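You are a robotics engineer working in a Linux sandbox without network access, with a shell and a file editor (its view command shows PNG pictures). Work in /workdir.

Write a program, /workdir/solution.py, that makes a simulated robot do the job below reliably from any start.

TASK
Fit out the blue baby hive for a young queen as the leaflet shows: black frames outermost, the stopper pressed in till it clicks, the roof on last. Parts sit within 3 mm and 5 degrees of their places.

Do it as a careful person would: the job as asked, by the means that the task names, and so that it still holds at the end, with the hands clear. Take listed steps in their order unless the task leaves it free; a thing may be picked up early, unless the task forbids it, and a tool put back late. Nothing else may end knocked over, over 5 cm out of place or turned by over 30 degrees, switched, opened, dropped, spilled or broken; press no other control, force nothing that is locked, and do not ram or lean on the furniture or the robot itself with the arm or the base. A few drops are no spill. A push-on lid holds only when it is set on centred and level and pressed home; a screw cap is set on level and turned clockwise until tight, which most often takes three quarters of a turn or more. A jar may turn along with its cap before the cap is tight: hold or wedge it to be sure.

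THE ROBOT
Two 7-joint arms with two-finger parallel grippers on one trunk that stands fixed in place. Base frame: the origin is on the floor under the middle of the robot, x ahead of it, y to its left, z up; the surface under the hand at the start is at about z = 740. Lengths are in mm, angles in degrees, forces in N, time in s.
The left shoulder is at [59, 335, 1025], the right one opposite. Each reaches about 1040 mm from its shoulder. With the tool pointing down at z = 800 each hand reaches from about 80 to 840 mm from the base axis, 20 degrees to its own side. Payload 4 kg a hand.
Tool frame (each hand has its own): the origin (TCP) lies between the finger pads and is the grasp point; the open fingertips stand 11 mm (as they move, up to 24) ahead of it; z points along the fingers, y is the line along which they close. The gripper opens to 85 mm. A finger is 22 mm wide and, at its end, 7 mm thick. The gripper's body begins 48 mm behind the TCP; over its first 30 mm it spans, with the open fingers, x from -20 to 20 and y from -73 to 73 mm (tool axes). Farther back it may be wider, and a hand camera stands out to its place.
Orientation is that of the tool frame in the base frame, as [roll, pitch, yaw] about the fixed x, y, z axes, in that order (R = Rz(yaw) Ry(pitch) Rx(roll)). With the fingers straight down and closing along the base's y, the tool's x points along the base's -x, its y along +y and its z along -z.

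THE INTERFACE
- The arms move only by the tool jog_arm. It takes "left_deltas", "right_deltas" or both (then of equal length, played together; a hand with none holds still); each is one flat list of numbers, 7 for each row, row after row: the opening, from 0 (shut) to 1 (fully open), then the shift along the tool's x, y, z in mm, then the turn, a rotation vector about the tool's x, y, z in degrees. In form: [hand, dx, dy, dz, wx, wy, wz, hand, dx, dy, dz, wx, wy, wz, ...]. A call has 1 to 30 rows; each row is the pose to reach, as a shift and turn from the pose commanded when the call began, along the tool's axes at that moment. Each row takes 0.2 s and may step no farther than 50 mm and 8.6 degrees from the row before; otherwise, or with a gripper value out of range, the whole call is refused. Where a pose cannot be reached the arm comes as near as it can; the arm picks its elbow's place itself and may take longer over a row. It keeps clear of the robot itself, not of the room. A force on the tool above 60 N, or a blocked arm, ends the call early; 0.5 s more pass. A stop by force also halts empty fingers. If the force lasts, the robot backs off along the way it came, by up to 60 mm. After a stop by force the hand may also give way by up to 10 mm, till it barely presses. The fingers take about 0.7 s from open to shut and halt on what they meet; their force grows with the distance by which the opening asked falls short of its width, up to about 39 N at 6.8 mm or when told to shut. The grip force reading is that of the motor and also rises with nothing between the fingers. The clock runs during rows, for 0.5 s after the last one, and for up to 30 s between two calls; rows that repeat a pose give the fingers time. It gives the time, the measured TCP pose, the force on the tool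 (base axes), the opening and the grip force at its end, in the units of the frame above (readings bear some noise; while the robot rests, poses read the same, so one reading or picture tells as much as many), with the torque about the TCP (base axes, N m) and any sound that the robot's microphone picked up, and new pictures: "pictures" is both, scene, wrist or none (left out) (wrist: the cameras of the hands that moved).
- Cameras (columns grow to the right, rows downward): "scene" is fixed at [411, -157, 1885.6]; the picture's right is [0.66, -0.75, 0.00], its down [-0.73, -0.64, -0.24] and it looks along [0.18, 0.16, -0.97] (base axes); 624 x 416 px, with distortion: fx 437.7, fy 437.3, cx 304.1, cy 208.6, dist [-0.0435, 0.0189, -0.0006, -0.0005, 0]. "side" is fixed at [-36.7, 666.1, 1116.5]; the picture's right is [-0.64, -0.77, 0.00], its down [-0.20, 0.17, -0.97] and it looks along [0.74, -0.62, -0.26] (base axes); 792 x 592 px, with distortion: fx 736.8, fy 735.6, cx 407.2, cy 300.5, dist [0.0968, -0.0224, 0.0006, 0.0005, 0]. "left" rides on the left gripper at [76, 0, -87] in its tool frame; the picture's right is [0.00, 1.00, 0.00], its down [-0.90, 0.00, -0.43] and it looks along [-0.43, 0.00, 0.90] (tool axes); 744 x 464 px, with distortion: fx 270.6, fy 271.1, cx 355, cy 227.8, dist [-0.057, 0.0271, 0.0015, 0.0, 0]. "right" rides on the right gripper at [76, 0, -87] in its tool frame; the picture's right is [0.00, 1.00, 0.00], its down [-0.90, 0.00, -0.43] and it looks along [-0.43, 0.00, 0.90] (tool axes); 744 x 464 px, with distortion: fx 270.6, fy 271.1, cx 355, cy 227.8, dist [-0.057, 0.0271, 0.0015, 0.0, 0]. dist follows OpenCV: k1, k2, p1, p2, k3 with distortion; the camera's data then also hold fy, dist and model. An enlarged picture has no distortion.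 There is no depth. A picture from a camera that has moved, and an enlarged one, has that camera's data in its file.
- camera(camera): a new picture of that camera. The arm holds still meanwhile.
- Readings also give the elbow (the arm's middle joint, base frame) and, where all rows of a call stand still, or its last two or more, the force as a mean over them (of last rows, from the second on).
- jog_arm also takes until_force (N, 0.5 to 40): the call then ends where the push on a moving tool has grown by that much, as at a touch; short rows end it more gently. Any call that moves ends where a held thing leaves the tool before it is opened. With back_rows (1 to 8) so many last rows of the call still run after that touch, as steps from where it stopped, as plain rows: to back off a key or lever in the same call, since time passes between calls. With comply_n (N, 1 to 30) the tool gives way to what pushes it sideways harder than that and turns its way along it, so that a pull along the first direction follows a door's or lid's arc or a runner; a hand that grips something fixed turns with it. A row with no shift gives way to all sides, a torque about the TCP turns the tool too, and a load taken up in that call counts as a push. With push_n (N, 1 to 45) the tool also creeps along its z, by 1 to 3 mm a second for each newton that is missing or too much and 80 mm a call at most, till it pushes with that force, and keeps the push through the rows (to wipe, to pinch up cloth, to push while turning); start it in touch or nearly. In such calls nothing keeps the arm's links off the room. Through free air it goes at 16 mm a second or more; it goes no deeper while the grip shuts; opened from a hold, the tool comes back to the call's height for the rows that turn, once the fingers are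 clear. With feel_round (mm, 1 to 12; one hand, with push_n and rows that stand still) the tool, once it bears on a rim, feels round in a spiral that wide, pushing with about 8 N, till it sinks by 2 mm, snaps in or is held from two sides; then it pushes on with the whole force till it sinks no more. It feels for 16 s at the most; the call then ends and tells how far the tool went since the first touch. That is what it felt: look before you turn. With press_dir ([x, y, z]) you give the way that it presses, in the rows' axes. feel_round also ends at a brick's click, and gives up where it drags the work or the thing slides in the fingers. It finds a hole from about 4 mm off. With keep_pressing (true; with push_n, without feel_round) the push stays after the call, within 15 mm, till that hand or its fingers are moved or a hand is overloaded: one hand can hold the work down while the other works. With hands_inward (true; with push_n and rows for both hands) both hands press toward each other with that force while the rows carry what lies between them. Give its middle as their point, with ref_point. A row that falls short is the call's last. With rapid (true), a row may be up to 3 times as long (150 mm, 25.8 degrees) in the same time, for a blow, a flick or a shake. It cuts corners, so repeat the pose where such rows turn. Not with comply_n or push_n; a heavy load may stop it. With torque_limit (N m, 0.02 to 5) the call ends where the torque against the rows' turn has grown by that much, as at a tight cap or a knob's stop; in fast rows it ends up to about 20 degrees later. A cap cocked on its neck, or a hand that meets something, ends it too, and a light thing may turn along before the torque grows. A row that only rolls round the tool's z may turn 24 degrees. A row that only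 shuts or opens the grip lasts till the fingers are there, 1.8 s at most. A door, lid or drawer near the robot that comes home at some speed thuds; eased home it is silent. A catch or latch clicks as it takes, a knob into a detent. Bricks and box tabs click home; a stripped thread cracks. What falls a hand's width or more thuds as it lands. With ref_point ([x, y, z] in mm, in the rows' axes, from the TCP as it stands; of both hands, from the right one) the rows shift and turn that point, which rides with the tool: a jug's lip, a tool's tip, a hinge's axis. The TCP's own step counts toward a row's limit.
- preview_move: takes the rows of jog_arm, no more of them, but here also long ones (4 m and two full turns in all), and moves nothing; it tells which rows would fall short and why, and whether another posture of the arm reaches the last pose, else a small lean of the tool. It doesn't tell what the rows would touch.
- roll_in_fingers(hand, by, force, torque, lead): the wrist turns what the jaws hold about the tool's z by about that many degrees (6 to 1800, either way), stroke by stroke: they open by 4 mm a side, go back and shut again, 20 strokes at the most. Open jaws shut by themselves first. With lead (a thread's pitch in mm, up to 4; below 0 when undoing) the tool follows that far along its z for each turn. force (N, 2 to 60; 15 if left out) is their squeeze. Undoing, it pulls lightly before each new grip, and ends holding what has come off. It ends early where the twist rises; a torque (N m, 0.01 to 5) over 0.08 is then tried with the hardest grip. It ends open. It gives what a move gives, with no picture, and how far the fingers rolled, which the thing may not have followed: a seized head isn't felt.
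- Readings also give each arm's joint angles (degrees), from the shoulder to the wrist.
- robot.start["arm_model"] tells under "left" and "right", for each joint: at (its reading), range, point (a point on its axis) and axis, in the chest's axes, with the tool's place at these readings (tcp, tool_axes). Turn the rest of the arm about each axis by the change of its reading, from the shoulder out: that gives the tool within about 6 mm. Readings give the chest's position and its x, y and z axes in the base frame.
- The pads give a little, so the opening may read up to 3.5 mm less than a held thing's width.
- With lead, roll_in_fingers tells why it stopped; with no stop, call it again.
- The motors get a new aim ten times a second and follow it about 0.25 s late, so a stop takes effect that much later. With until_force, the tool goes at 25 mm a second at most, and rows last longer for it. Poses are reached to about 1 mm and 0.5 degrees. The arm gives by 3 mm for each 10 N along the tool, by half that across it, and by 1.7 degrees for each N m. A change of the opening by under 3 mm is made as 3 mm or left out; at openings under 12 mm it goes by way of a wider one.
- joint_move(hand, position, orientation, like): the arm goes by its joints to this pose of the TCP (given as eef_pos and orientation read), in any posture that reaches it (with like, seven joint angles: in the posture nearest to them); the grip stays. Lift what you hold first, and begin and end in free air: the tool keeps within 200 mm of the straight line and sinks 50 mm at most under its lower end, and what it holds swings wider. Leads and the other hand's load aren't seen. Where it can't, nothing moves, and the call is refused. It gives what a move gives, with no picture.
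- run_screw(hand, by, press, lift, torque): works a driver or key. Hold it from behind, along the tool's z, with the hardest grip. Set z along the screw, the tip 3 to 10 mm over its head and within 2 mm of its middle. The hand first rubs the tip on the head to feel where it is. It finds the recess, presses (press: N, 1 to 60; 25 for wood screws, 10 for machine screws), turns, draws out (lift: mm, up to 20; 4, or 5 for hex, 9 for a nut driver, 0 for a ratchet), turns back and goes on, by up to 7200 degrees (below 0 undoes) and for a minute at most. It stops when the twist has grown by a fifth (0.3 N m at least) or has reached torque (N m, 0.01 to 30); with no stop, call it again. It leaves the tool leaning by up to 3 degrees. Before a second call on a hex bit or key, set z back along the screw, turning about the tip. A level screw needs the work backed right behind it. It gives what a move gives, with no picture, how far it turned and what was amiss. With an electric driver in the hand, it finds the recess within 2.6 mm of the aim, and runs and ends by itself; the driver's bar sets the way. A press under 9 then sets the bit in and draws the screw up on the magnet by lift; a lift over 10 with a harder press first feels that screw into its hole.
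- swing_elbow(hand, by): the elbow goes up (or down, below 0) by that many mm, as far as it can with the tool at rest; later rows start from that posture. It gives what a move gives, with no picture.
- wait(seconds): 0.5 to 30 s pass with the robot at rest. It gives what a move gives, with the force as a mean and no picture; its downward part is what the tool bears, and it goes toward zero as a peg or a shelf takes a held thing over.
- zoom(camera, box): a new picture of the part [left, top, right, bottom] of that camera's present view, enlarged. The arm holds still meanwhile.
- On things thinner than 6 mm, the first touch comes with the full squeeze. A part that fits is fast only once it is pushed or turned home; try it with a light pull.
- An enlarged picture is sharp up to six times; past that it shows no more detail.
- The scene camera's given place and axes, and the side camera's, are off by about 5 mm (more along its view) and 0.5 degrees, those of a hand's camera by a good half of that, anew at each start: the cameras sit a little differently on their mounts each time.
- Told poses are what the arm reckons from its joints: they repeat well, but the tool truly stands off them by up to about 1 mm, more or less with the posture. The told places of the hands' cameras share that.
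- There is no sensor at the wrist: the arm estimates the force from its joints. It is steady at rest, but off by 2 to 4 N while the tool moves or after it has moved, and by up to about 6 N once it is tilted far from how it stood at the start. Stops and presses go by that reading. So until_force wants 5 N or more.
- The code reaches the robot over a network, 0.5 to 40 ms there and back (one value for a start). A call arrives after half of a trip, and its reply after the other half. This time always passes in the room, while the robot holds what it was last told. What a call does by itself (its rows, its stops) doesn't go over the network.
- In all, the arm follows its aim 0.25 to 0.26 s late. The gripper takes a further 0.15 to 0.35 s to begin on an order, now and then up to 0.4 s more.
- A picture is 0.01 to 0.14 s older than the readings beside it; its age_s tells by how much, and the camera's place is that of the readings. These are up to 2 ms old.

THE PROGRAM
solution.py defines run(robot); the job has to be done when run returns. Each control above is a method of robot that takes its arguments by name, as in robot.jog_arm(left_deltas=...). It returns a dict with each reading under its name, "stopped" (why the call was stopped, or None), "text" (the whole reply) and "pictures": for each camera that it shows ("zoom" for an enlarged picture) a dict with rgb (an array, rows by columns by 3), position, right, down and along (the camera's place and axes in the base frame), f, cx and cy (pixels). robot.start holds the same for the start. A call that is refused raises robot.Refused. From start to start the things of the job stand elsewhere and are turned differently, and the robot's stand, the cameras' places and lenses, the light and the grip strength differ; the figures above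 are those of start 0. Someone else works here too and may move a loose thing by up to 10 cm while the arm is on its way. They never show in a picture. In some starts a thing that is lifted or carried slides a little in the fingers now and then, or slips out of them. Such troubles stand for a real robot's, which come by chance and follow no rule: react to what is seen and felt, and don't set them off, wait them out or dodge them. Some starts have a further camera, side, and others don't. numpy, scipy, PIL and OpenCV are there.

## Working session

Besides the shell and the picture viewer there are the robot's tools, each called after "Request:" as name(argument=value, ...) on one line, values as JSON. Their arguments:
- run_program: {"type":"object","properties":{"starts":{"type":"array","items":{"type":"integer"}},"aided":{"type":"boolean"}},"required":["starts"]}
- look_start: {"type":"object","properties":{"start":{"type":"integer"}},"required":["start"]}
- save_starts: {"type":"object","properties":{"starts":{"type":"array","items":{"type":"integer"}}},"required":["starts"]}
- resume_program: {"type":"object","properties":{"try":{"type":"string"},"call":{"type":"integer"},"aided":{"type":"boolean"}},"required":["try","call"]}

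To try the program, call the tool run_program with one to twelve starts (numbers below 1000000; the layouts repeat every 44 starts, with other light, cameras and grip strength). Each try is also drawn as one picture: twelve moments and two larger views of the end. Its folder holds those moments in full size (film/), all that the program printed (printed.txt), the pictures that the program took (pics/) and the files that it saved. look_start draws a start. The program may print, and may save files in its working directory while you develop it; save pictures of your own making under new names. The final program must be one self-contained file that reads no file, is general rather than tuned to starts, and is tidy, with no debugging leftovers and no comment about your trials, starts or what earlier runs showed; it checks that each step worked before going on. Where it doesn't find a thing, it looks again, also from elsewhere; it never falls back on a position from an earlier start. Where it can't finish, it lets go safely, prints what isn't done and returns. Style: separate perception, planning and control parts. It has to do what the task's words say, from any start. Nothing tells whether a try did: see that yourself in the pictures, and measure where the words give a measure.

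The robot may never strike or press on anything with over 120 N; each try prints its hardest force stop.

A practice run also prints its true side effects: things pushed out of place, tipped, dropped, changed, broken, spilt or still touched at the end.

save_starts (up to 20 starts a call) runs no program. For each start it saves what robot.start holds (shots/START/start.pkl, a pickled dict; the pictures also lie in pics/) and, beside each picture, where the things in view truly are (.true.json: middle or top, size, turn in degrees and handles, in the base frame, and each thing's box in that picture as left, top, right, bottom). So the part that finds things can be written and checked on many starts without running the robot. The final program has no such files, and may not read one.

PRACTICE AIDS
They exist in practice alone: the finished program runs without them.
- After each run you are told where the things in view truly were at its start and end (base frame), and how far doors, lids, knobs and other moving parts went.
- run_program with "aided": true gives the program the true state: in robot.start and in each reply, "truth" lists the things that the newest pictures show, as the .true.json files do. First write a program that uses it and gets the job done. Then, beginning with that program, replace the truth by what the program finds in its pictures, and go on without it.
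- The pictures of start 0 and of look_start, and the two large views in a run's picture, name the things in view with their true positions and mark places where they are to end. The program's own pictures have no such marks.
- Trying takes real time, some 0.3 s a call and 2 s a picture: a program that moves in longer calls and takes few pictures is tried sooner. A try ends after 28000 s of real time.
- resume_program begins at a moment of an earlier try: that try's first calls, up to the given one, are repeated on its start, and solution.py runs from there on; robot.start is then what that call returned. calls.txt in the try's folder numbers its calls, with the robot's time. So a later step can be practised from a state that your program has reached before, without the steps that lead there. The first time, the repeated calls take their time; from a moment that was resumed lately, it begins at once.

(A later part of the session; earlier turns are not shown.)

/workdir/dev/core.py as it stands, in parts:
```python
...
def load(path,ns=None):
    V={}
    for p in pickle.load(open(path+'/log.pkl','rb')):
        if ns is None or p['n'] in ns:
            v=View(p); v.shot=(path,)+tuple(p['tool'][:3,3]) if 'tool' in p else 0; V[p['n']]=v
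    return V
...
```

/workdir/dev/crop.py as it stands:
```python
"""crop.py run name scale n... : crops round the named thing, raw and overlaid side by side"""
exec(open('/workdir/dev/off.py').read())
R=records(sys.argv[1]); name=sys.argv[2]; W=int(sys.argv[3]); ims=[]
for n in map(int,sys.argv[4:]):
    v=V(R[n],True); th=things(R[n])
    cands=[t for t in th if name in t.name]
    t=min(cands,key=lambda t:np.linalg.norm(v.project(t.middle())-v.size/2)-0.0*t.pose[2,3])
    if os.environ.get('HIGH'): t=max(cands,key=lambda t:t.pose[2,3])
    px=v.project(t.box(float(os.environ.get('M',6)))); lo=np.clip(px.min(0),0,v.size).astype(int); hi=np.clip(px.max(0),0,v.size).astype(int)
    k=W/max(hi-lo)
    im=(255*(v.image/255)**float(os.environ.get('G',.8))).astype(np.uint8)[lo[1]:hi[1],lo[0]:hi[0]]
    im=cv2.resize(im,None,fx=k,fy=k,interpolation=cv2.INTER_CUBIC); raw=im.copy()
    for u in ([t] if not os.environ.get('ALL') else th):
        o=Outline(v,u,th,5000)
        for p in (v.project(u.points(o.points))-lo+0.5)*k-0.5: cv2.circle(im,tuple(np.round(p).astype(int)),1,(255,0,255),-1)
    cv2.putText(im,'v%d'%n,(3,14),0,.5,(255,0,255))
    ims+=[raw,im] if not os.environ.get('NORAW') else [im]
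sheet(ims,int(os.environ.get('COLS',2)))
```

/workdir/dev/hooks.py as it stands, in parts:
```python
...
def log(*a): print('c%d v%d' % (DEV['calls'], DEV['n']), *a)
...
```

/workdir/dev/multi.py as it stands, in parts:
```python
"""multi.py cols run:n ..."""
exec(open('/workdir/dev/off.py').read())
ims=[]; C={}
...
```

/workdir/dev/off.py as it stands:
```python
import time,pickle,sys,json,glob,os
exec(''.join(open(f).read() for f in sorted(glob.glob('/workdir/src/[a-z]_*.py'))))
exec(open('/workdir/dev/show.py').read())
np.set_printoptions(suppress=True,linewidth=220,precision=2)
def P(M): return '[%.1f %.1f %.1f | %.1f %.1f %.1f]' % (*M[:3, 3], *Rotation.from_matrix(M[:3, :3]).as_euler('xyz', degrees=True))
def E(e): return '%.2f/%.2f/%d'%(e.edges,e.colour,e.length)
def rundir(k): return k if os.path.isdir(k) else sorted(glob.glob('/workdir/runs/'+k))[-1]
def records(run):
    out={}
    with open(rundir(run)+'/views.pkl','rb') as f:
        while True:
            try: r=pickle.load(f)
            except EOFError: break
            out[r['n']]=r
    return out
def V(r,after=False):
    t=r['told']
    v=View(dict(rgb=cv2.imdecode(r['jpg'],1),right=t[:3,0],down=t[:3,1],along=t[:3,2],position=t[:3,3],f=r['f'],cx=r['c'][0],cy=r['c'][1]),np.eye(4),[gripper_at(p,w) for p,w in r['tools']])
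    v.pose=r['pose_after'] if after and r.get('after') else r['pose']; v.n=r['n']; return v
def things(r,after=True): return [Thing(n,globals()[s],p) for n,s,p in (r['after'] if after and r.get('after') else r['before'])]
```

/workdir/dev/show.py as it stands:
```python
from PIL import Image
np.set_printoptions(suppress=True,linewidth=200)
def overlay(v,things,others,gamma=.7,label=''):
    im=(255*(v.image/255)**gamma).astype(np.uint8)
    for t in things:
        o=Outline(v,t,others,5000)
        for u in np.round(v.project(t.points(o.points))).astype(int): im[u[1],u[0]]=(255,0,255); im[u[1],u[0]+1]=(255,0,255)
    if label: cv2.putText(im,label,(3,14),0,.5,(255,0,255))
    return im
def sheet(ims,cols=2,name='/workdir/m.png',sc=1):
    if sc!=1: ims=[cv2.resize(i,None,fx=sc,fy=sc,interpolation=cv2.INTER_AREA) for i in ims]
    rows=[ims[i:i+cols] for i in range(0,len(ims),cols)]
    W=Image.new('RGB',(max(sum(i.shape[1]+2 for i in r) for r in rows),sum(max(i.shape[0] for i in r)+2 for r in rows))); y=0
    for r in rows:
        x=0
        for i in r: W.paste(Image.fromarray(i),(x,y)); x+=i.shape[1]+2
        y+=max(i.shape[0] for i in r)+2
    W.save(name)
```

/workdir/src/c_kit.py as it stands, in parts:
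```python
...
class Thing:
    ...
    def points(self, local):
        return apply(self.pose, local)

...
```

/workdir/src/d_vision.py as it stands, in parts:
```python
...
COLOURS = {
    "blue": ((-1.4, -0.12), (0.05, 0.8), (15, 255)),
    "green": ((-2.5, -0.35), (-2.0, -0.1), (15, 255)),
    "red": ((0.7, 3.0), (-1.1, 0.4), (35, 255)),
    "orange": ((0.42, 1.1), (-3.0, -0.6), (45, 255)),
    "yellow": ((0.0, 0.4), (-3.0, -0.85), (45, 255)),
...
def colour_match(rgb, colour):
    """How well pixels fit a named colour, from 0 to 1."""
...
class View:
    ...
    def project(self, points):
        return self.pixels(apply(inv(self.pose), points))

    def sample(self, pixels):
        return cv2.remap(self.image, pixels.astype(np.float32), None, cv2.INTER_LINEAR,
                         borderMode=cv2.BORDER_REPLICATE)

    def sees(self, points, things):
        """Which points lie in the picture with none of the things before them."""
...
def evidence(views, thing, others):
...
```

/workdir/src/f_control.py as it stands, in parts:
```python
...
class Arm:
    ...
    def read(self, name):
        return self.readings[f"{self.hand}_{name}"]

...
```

View /workdir/m.png

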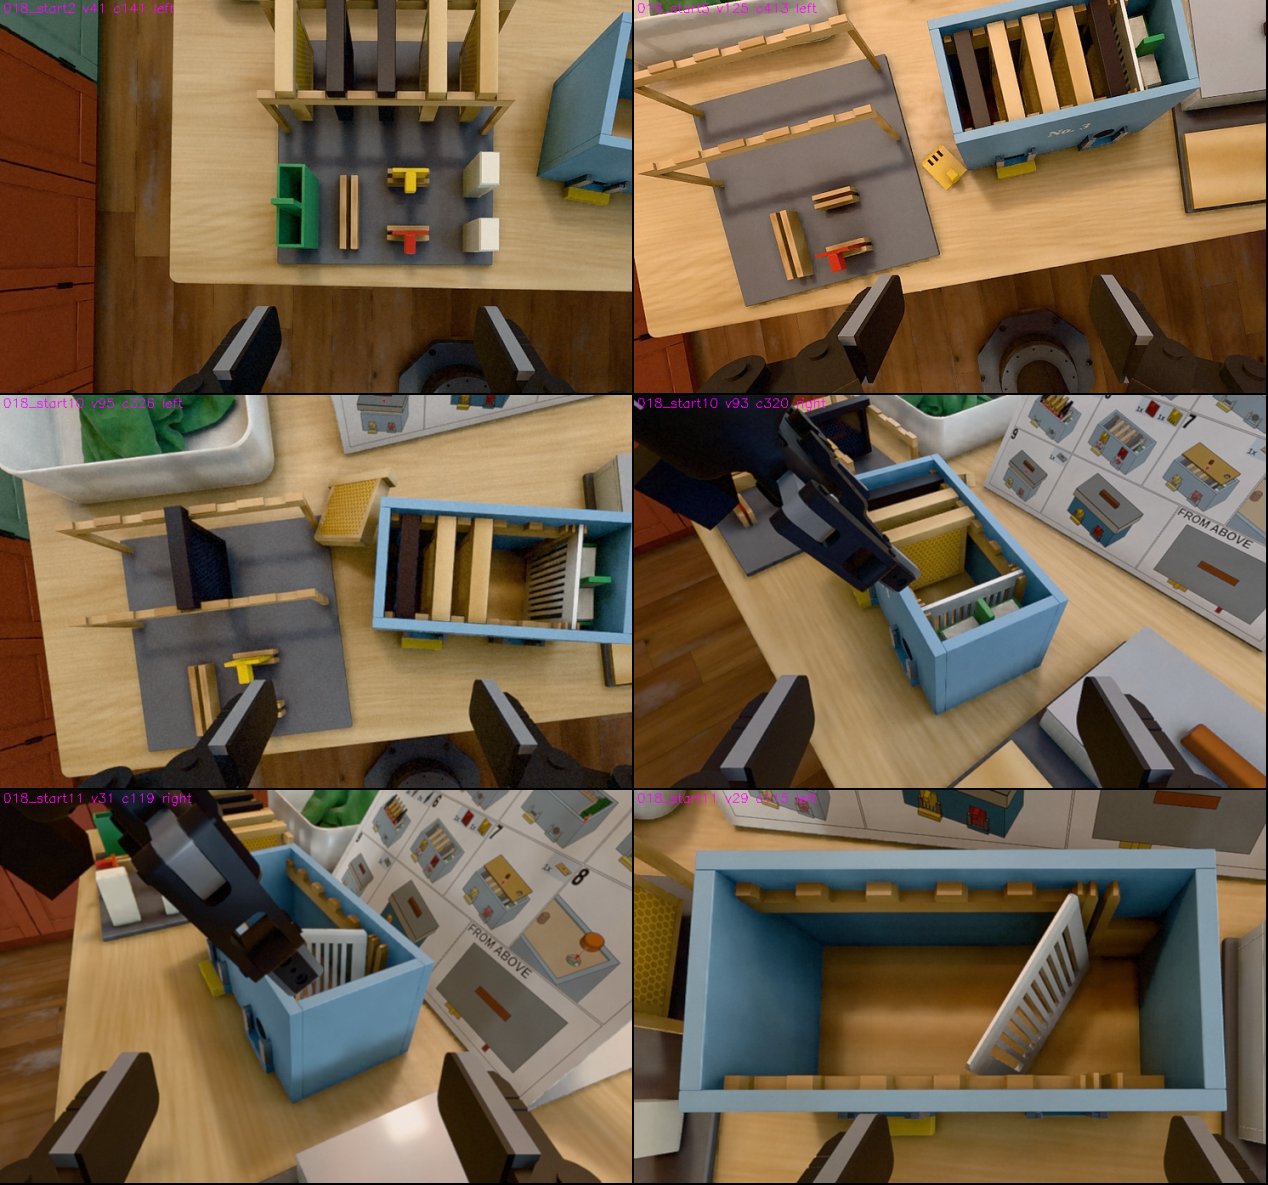

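```bash
cd /workdir; L(){ sed 's/ q \[[^]]*\]//; s/{.until_force.: 6.0}/U/; s/stopped in row.*/STOP/; s/bias \[[^]]*\]//' runs/018_start$1/log.txt | cut -c1-${2:-170}; }; echo == 5; L 5 | grep -v '^   \.' | grep -A6 '== queen' | head -8;  echo == 7; L 7 | grep -v '^   \.' | awk '/== fondant/{n++} n==2' | grep -v search | head -22; echo == 8; L 8 | grep -v '^   \.' | sed -n '1,200p' | grep -B8 -A6 'hive again c49'; L 8 | grep -v '^   \.' | grep -B8 -A8 'c452 the'; echo == 11;  L 11 | grep -v '^   \.' | grep -B8 -A8 'c67 the'; echo == 15;  L 15 | grep -v '^   \.' | grep 'hive' | head -22
```

```text
== 5
c62 v17 ====== queen excluder
c68 v19 track hive True ['0.85/0.94/4344'] [724.8 -40.2 740.1 | 0.0 0.3 -86.8]
c68 v19 track hive True ['0.87/0.80/4480'] [725.8 -41.0 740.1 | 0.0 0.2 -86.9]
c71 v20 confirm queen excluder True [594.6 330.5 748.9 | 0.1 1.8 -85.1] 0.97/1.00/255
c74 v21 confirm queen excluder False [594.6 330.5 748.9 | 0.1 1.8 -85.1] 0.98/0.46/216
! stock again c74 left
c80 v23 search comb board [678.3 293.1 741.0 | -0.1 0.1 -85.0] 0.68/0.77/9876
== 7
c172 v50 ====== fondant block
c175 v51 confirm fondant block True [627.3 196.9 749.7 | -0.0 0.7 -90.7] 0.99/1.00/182
c178 v52 confirm fondant block True [627.2 196.9 749.4 | -0.4 -0.1 -90.7] 0.91/1.00/220
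c192 v54 track hive True ['0.85/0.97/3288'] [693.4 -12.6 740.0 | -0.1 0.0 -81.4]
c192 v54 track hive True ['0.89/0.94/2716'] [693.1 -12.7 740.0 | -0.0 0.1 -81.3]
c192 v54 track feeder False ['0.77/0.07/162', '0.59/0.67/172'] 
c192 v54 track fondant block True ['0.92/0.98/112', '0.92/1.00/286'] 
c192 v54   sense fondant block [ -2.33  -2.11 126.8    0.8    1.18  -0.39]  hold [-0.3 -6.5 85.9 | 178.2 -39.5 91.5]
c196 v56 track hive True ['0.83/0.97/2660'] [693.1 -12.6 740.0 | -0.0 0.1 -81.3]
c196 v56 track hive True ['0.88/0.93/2912'] [693.1 -12.6 740.5 | -0.1 0.1 -81.3]
c196 v56 track feeder False ['0.66/0.08/237', '0.51/1.00/42'] 
c196 v56 track fondant block True ['0.91/1.00/108', '0.73/0.85/136'] 
c196 v56   sense fondant block [ 1.33 -1.98 72.91 -0.68 -1.09  0.16]  hold [-0.0 -6.8 85.5 | 179.9 -40.5 90.3]
c197 v56 lower fondant block 43.0
c200 v58 track hive True ['0.83/0.94/2656'] [693.1 -12.7 740.6 | -0.1 0.1 -81.3]
c200 v58 track hive True ['0.84/0.91/2696'] [693.1 -12.5 740.4 | -0.0 0.1 -81.3]
c200 v58 track feeder False ['0.76/0.18/280', '0.46/1.00/37'] 
c200 v58 track fondant block True ['0.90/0.99/104', '0.45/0.02/14'] 
c200 v58   sense fondant block [-0.56 -2.78 42.96 -2.39 -0.13  0.33]  hold [0.3 -7.5 84.8 | 179.8 -42.7 90.1]
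c210 v61 track hive True ['0.89/0.96/2692'] [693.2 -12.4 740.3 | -0.1 0.1 -81.3]
c210 v61 track hive True ['0.78/0.95/4120', '0.83/0.97/3520'] [693.2 -12.5 740.3 | -0.1 0.1 -81.3]
c210 v61 track feeder False ['0.45/0.21/832', '0.38/0.20/522', '0.37/0.01/172'] 
== 8
c46 v14 search queen excluder [606.9 342.2 748.3 | -0.1 1.5 -93.5] 0.99/0.86/594
c46 v14 search feeder [611.0 409.1 748.1 | 0.1 0.2 86.4] 0.96/0.89/1545
c46 v14 search fondant block [567.4 189.2 748.1 | 0.0 0.3 86.6] 0.85/0.92/648
c46 v14 search fondant block [637.5 184.9 747.8 | 0.3 0.0 88.9] 0.71/0.77/648
c46 v14 search entrance slide [647.7 267.4 747.9 | 2.4 0.5 -93.9] 0.85/0.98/501
c46 v14 search vent slide [577.5 271.4 747.7 | 2.1 0.2 -93.5] 0.78/0.72/597
c46 v14 hive plan [728.8 -7.6 740.0 | 0.0 0.0 -82.1] -> [712.8 -7.6 740.0 | 0.0 0.0 -82.1]
c49 v15 confirm hive False [728.8 -7.6 740.0 | 0.0 0.0 -82.1] 0.09/0.13/3780
! hive again c49 left
c55 v17 search hive [672.5 -10.8 740.0 | 0.0 0.1 -80.4] 0.88/0.68/8724
c55 v17 hive plan [672.5 -10.8 740.0 | 0.0 0.1 -80.4] -> [672.5 -10.8 740.0 | 0.0 0.1 -80.4]
c55 v17 ====== queen excluder
c62 v19 track hive True ['0.85/0.96/4320'] [671.9 -9.9 740.0 | 0.0 0.1 -80.3]
c62 v19 track hive True ['0.87/0.79/4476'] [672.0 -11.2 740.0 | -0.1 0.1 -80.4]
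c65 v20 confirm queen excluder True [606.9 341.9 748.3 | 0.0 1.6 -93.5] 0.98/1.00/255
c436 v134 track hive True ['0.80/0.55/2032'] [672.7 -11.1 740.1 | -0.0 -0.0 -80.3]
c436 v134 track inner cover True ['0.84/0.97/696', '0.72/0.98/849'] 
c436 v134   sense inner cover [ 0.48  0.18 34.12 -0.18 -0.09 -0.09]  hold [0.4 -5.3 33.2 | -179.6 -35.0 89.8]
c440 v136 track hive True ['0.80/0.54/2064'] [672.7 -11.2 739.9 | 0.0 -0.0 -80.3]
c440 v136 track inner cover True ['0.95/0.96/699', '0.90/0.97/819'] 
c440 v136   sense inner cover [ 0.19 -0.32 13.62 -0.26 -0.1  -0.01]  hold [0.2 -5.0 33.4 | -179.8 -35.0 89.8]
c441 v136 lower inner cover 0.0
c452 v139 track hive False ['0.87/0.48/2072'] [672.7 -11.2 739.9 | 0.0 -0.0 -80.3]
! c452 the hive is not where it was
! hive again c453 left
c463 v141 search hive [673.0 -11.1 740.0 | 0.1 0.1 -80.3] 0.92/0.68/3632
c463 v141 hive plan [673.0 -11.1 740.0 | 0.1 0.1 -80.3] -> [673.0 -11.1 740.0 | 0.1 0.1 -80.3]
c469 v143 track hive False ['0.87/0.50/2332'] [673.0 -11.1 740.0 | 0.1 0.1 -80.3]
! c469 the hive is not where it was
! hive again c470 left
c478 v145 search hive [673.1 -11.1 739.8 | 0.1 0.1 -80.3] 0.92/0.68/3608
c478 v145 hive plan [673.1 -11.1 739.8 | 0.1 0.1 -80.3] -> [673.1 -11.1 739.8 | 0.1 0.1 -80.3]
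== 11
c46 v14 search vent slide [572.9 260.3 748.5 | 1.5 0.3 -87.3] 0.71/0.70/651
c46 v14 hive plan [768.3 -35.4 740.2 | -0.0 0.0 -90.7] -> [728.3 -35.4 740.2 | -0.0 0.0 -84.7]
c49 v15 confirm hive True [767.9 -35.3 740.2 | -0.2 -0.0 -90.8] 0.84/0.58/3808
c52 v16 confirm hive True [767.9 -35.3 740.2 | -0.2 -0.0 -90.8] 0.85/0.52/3300
c60 v17 confirm hive True [729.6 -35.6 740.3 | 0.0 -0.0 -84.4] 0.85/0.66/3348
c60 v17 hive plan [729.6 -35.6 740.3 | 0.0 -0.0 -84.4] -> [729.6 -35.6 740.3 | 0.0 -0.0 -84.4]
c60 v17 ====== queen excluder
c67 v19 track hive False ['0.14/0.54/4340'] [729.6 -35.6 740.3 | 0.0 -0.0 -84.4]
! c67 the hive is not where it was
! hive again c68 right
c76 v21 search hive [781.7 -30.1 740.4 | 0.0 -0.2 -87.2] 0.84/0.88/9676
c76 v21 hive plan [781.7 -30.1 740.4 | 0.0 -0.2 -87.2] -> [741.7 -30.1 740.4 | -0.0 -0.2 -84.2]
c81 v22 confirm hive True [782.0 -29.1 740.3 | -0.2 -0.0 -87.4] 0.84/0.62/3812
c84 v23 confirm hive True [782.1 -29.0 740.3 | -0.2 0.0 -87.4] 0.84/0.60/3292
c92 v24 confirm hive True [743.7 -30.2 740.3 | 0.0 -0.1 -83.8] 0.87/0.66/3360
c92 v24 hive plan [743.7 -30.2 740.3 | 0.0 -0.1 -83.8] -> [741.7 -30.1 740.4 | -0.0 -0.2 -84.2]
c99 v26 track hive True ['0.87/0.95/4340'] [741.9 -30.2 739.0 | -0.0 0.0 -83.6]
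== 15
c8 v2 search hive [760.9 -27.3 735.5 | -0.0 -0.2 -74.5] 0.88/0.91/9604
c11 v3 confirm hive True [763.1 -25.7 735.0 | 0.1 -0.1 -74.5] 0.85/0.96/4732
c14 v4 confirm hive True [761.2 -27.2 735.6 | -0.2 -0.2 -74.6] 0.87/0.84/4616
c17 v5 confirm hive False [761.2 -27.2 735.6 | -0.2 -0.2 -74.6] 0.14/0.34/4480
c23 v7 search hive [672.5 -25.8 735.4 | -0.2 -0.2 -78.4] 0.88/0.72/8100
c26 v8 confirm hive True [675.0 -24.7 735.2 | 0.1 -0.1 -78.5] 0.86/0.94/4748
c29 v9 confirm hive True [672.9 -26.0 735.6 | -0.1 -0.2 -78.5] 0.86/0.82/4488
c32 v10 confirm hive True [674.5 -26.4 736.0 | -0.1 -0.1 -78.5] 0.88/0.95/4664
c35 v11 confirm hive True [673.9 -26.2 735.4 | -0.1 -0.2 -78.5] 0.83/0.94/5076
c46 v14 confirm hive True [672.9 -27.4 741.9 | -0.1 -0.1 -78.5] 0.86/0.77/4392
c49 v15 confirm hive True [674.6 -27.2 741.6 | -0.1 -0.1 -78.5] 0.86/0.88/4236
c52 v16 confirm hive True [674.9 -26.5 742.3 | 0.1 -0.1 -78.5] 0.80/0.97/4668
c55 v17 confirm hive True [674.8 -27.2 741.6 | 0.0 -0.2 -78.5] 0.84/0.91/5036
c61 v19 hive plan [673.4 -25.5 740.2 | -0.0 -0.0 -78.4] -> [673.4 -25.5 740.2 | -0.0 -0.0 -78.4]
c68 v21 track hive True ['0.90/0.95/4340'] [673.4 -25.0 739.1 | -0.0 0.0 -78.4]
c68 v21 track hive True ['0.86/0.89/4480'] [673.4 -25.3 740.5 | -0.0 0.0 -78.4]
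c83 v25 track hive True ['0.90/0.98/3276'] [673.4 -25.1 740.5 | -0.0 0.0 -78.4]
c83 v25 track hive True ['0.87/0.95/2304'] [673.3 -25.3 740.7 | -0.0 0.1 -78.4]
c87 v27 track hive True ['0.89/0.97/3096'] [673.4 -25.3 740.6 | -0.0 0.1 -78.4]
c87 v27 track hive True ['0.86/0.92/2436'] [673.3 -25.4 740.7 | -0.0 0.1 -78.4]
c99 v30 track hive True ['0.88/0.93/3048'] [673.2 -25.4 740.7 | -0.0 0.1 -78.4]
c99 v30 track hive True ['0.84/0.76/4460', '0.84/0.92/4624'] [673.3 -25.4 740.6 | -0.0 0.0 -78.4]
```

```bash
cd /workdir; cat > dev/colours.py <<'EOF'
exec(open('/workdir/dev/off.py').read())
out={}
for d in sorted(glob.glob('/workdir/runs/018_*')):
    R=records(d); s=d.split('start')[-1]
    for n,r in R.items():
        if not r.get('after') or n<16 or n%3: continue
        v=V(r,True); th=things(r)
        for t in th:
            pts=t.points(t.shape.face); seen=v.sees(pts,th)
            if seen.sum()<10: continue
            e=evidence([v],t,th)
            if e.edges<0.7: continue
            for c in set(t.shape.face_colour[seen])-{''}:
                rgb=v.sample(v.project(pts[seen&(t.shape.face_colour==c)])[None])[0]
                out.setdefault((t.name,str(c)),{}).setdefault((s,r['hand']),[]).append(rgb)
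out={k:{kk:np.concatenate(x) for kk,x in v.items()} for k,v in out.items()}
pickle.dump(out,open('/workdir/dev/colours.pkl','wb'))
EOF
time python3 dev/colours.py; cat > dev/colplot.py <<'EOF'
exec(open('/workdir/dev/off.py').read())
out=pickle.load(open('/workdir/dev/colours.pkl','rb')); ims=[]
for (name,c),D in sorted(out.items()):
    im=np.full((300,300,3),255,np.uint8); f=lambda x,y:(int(150+x*80),int(100-y*80))
    for k in np.arange(-2,2.1,.5): cv2.line(im,f(k,-3),f(k,3),(225,225,225)); cv2.line(im,f(-3,k),f(3,k),(225,225,225))
    cv2.line(im,f(0,-3),f(0,3),(150,150,150)); cv2.line(im,f(-3,0),f(3,0),(150,150,150))
    allr=np.concatenate([x[np.random.permutation(len(x))[:200]] for x in D.values()]); l=np.log(allr+8)
    for p,col in zip(l,allr): cv2.circle(im,f(p[0]-p[1],p[2]-p[1]),1,tuple(float(x) for x in col*.9),-1)
    (a,b),(c0,d),_=COLOURS[c]; cv2.rectangle(im,f(a,c0),f(b,d),(255,0,255))
    m=[colour_match(x,c).mean() for x in D.values()]
    cv2.putText(im,'%s %s'%(name,c),(3,12),0,.42,(0,0,0)); cv2.putText(im,'min %.2f med %.2f V %s'%(min(m),np.median(m),np.percentile(allr.max(1),[2,50,98]).astype(int)),(3,293),0,.42,(0,0,0))
    ims.append(im)
sheet(ims,5,sc=.95)
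EOF
python3 dev/colplot.py
```

```text
real	1m6.418s
user	1m9.771s
sys	0m0.530s
```

View /workdir/m.png

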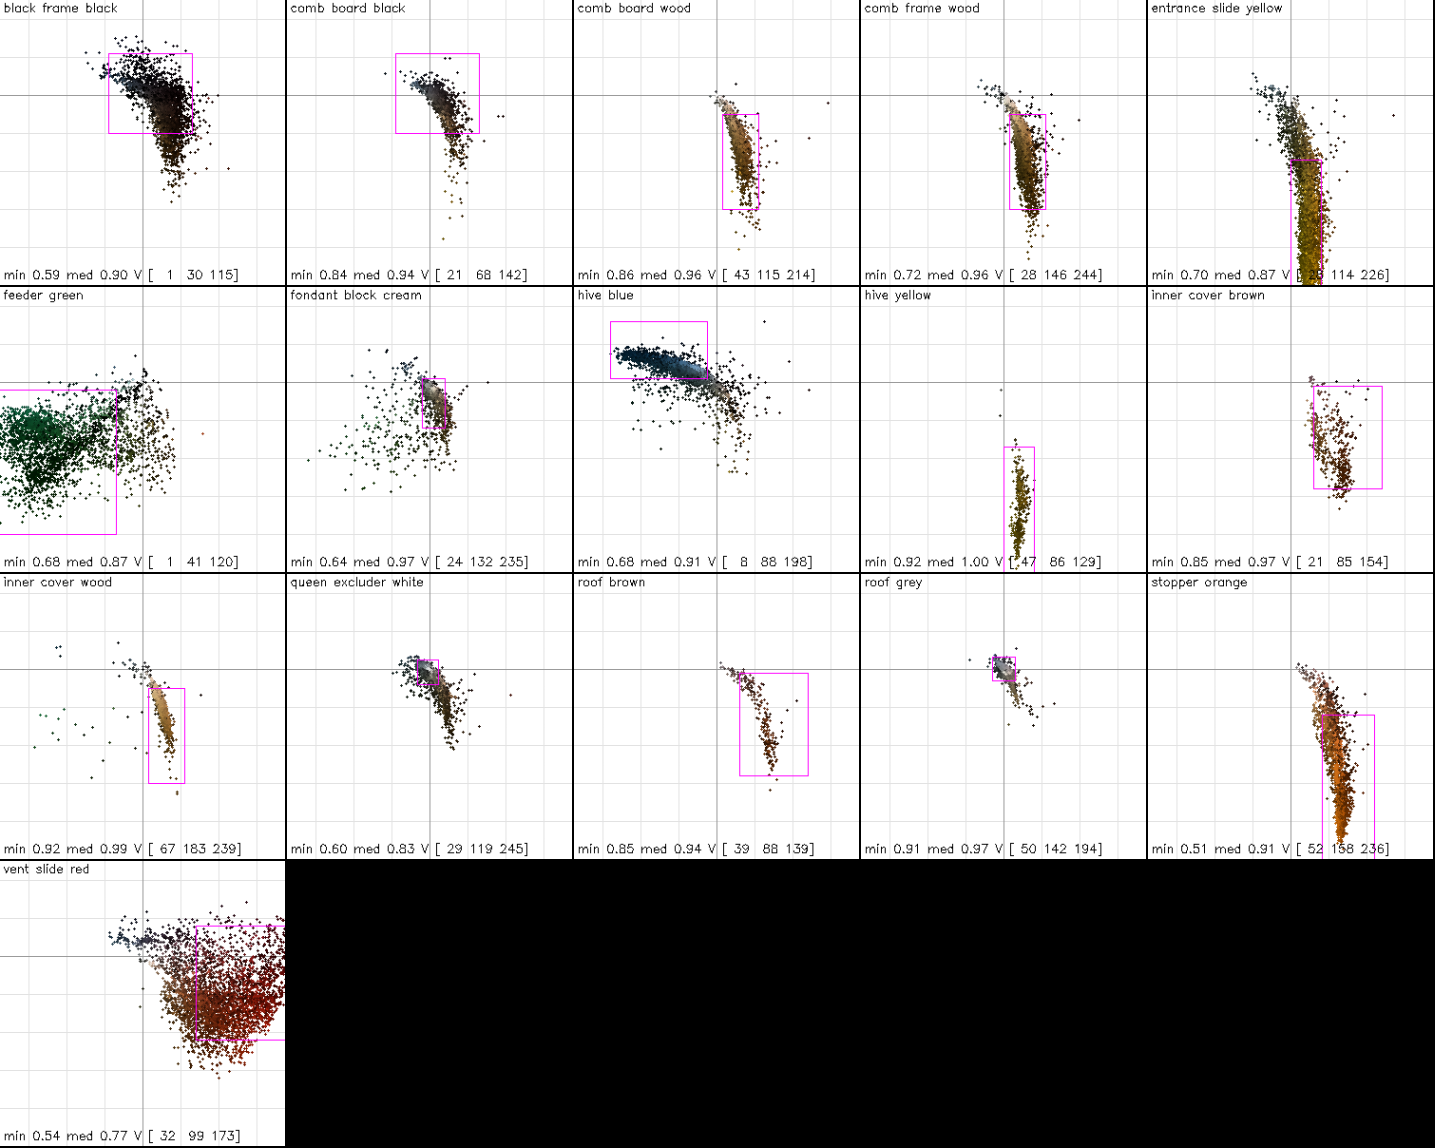

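```bash
cd /workdir; grep -v '^   \.' runs/018_start7/log.txt | grep -B5 'inspect fondant' | cut -c1-150; ALL=1 COLS=6 M=12 python3 dev/crop.py 018_start7 'feeder' 380 47 48 49 54 59 60
```

```text
c162 v47 track fondant block True ['0.95/0.99/108', '0.77/0.64/30'] 
c162 v47   sense fondant block [ 0.19  0.43 41.46  0.03 -0.11  0.03] bias [-1.2   0.55  0.63 -0.05 -0.05 -0.04] hold [0.2 -6.9 86.5 | 179.7 -39.8 90.3
c172 v50 track hive True ['0.84/0.95/2088'] [693.3 -12.8 740.4 | 0.1 0.0 -81.3]
c172 v50 track hive True ['0.89/0.90/3740', '0.82/0.94/3076'] [693.4 -12.6 740.1 | 0.0 0.0 -81.3]
c172 v50 track feeder False ['0.73/0.55/847', '0.85/0.86/532', '0.00/1.00/0'] 
c172 v50 inspect fondant block True [-0.85 -0.86 -0.11 -1.83  2.91  0.9 ]
--
c200 v58 track fondant block True ['0.90/0.99/104', '0.45/0.02/14'] 
c200 v58   sense fondant block [-0.56 -2.78 42.96 -2.39 -0.13  0.33] bias [-1.62  0.57  0.57 -0.09  0.01 -0.05] hold [0.3 -7.5 84.8 | 179.8 -42.7 90.1
c210 v61 track hive True ['0.89/0.96/2692'] [693.2 -12.4 740.3 | -0.1 0.1 -81.3]
c210 v61 track hive True ['0.78/0.95/4120', '0.83/0.97/3520'] [693.2 -12.5 740.3 | -0.1 0.1 -81.3]
c210 v61 track feeder False ['0.45/0.21/832', '0.38/0.20/522', '0.37/0.01/172'] 
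c210 v61 inspect fondant block True [-0.58  2.7  -2.54 -0.19  0.19  0.26]
```

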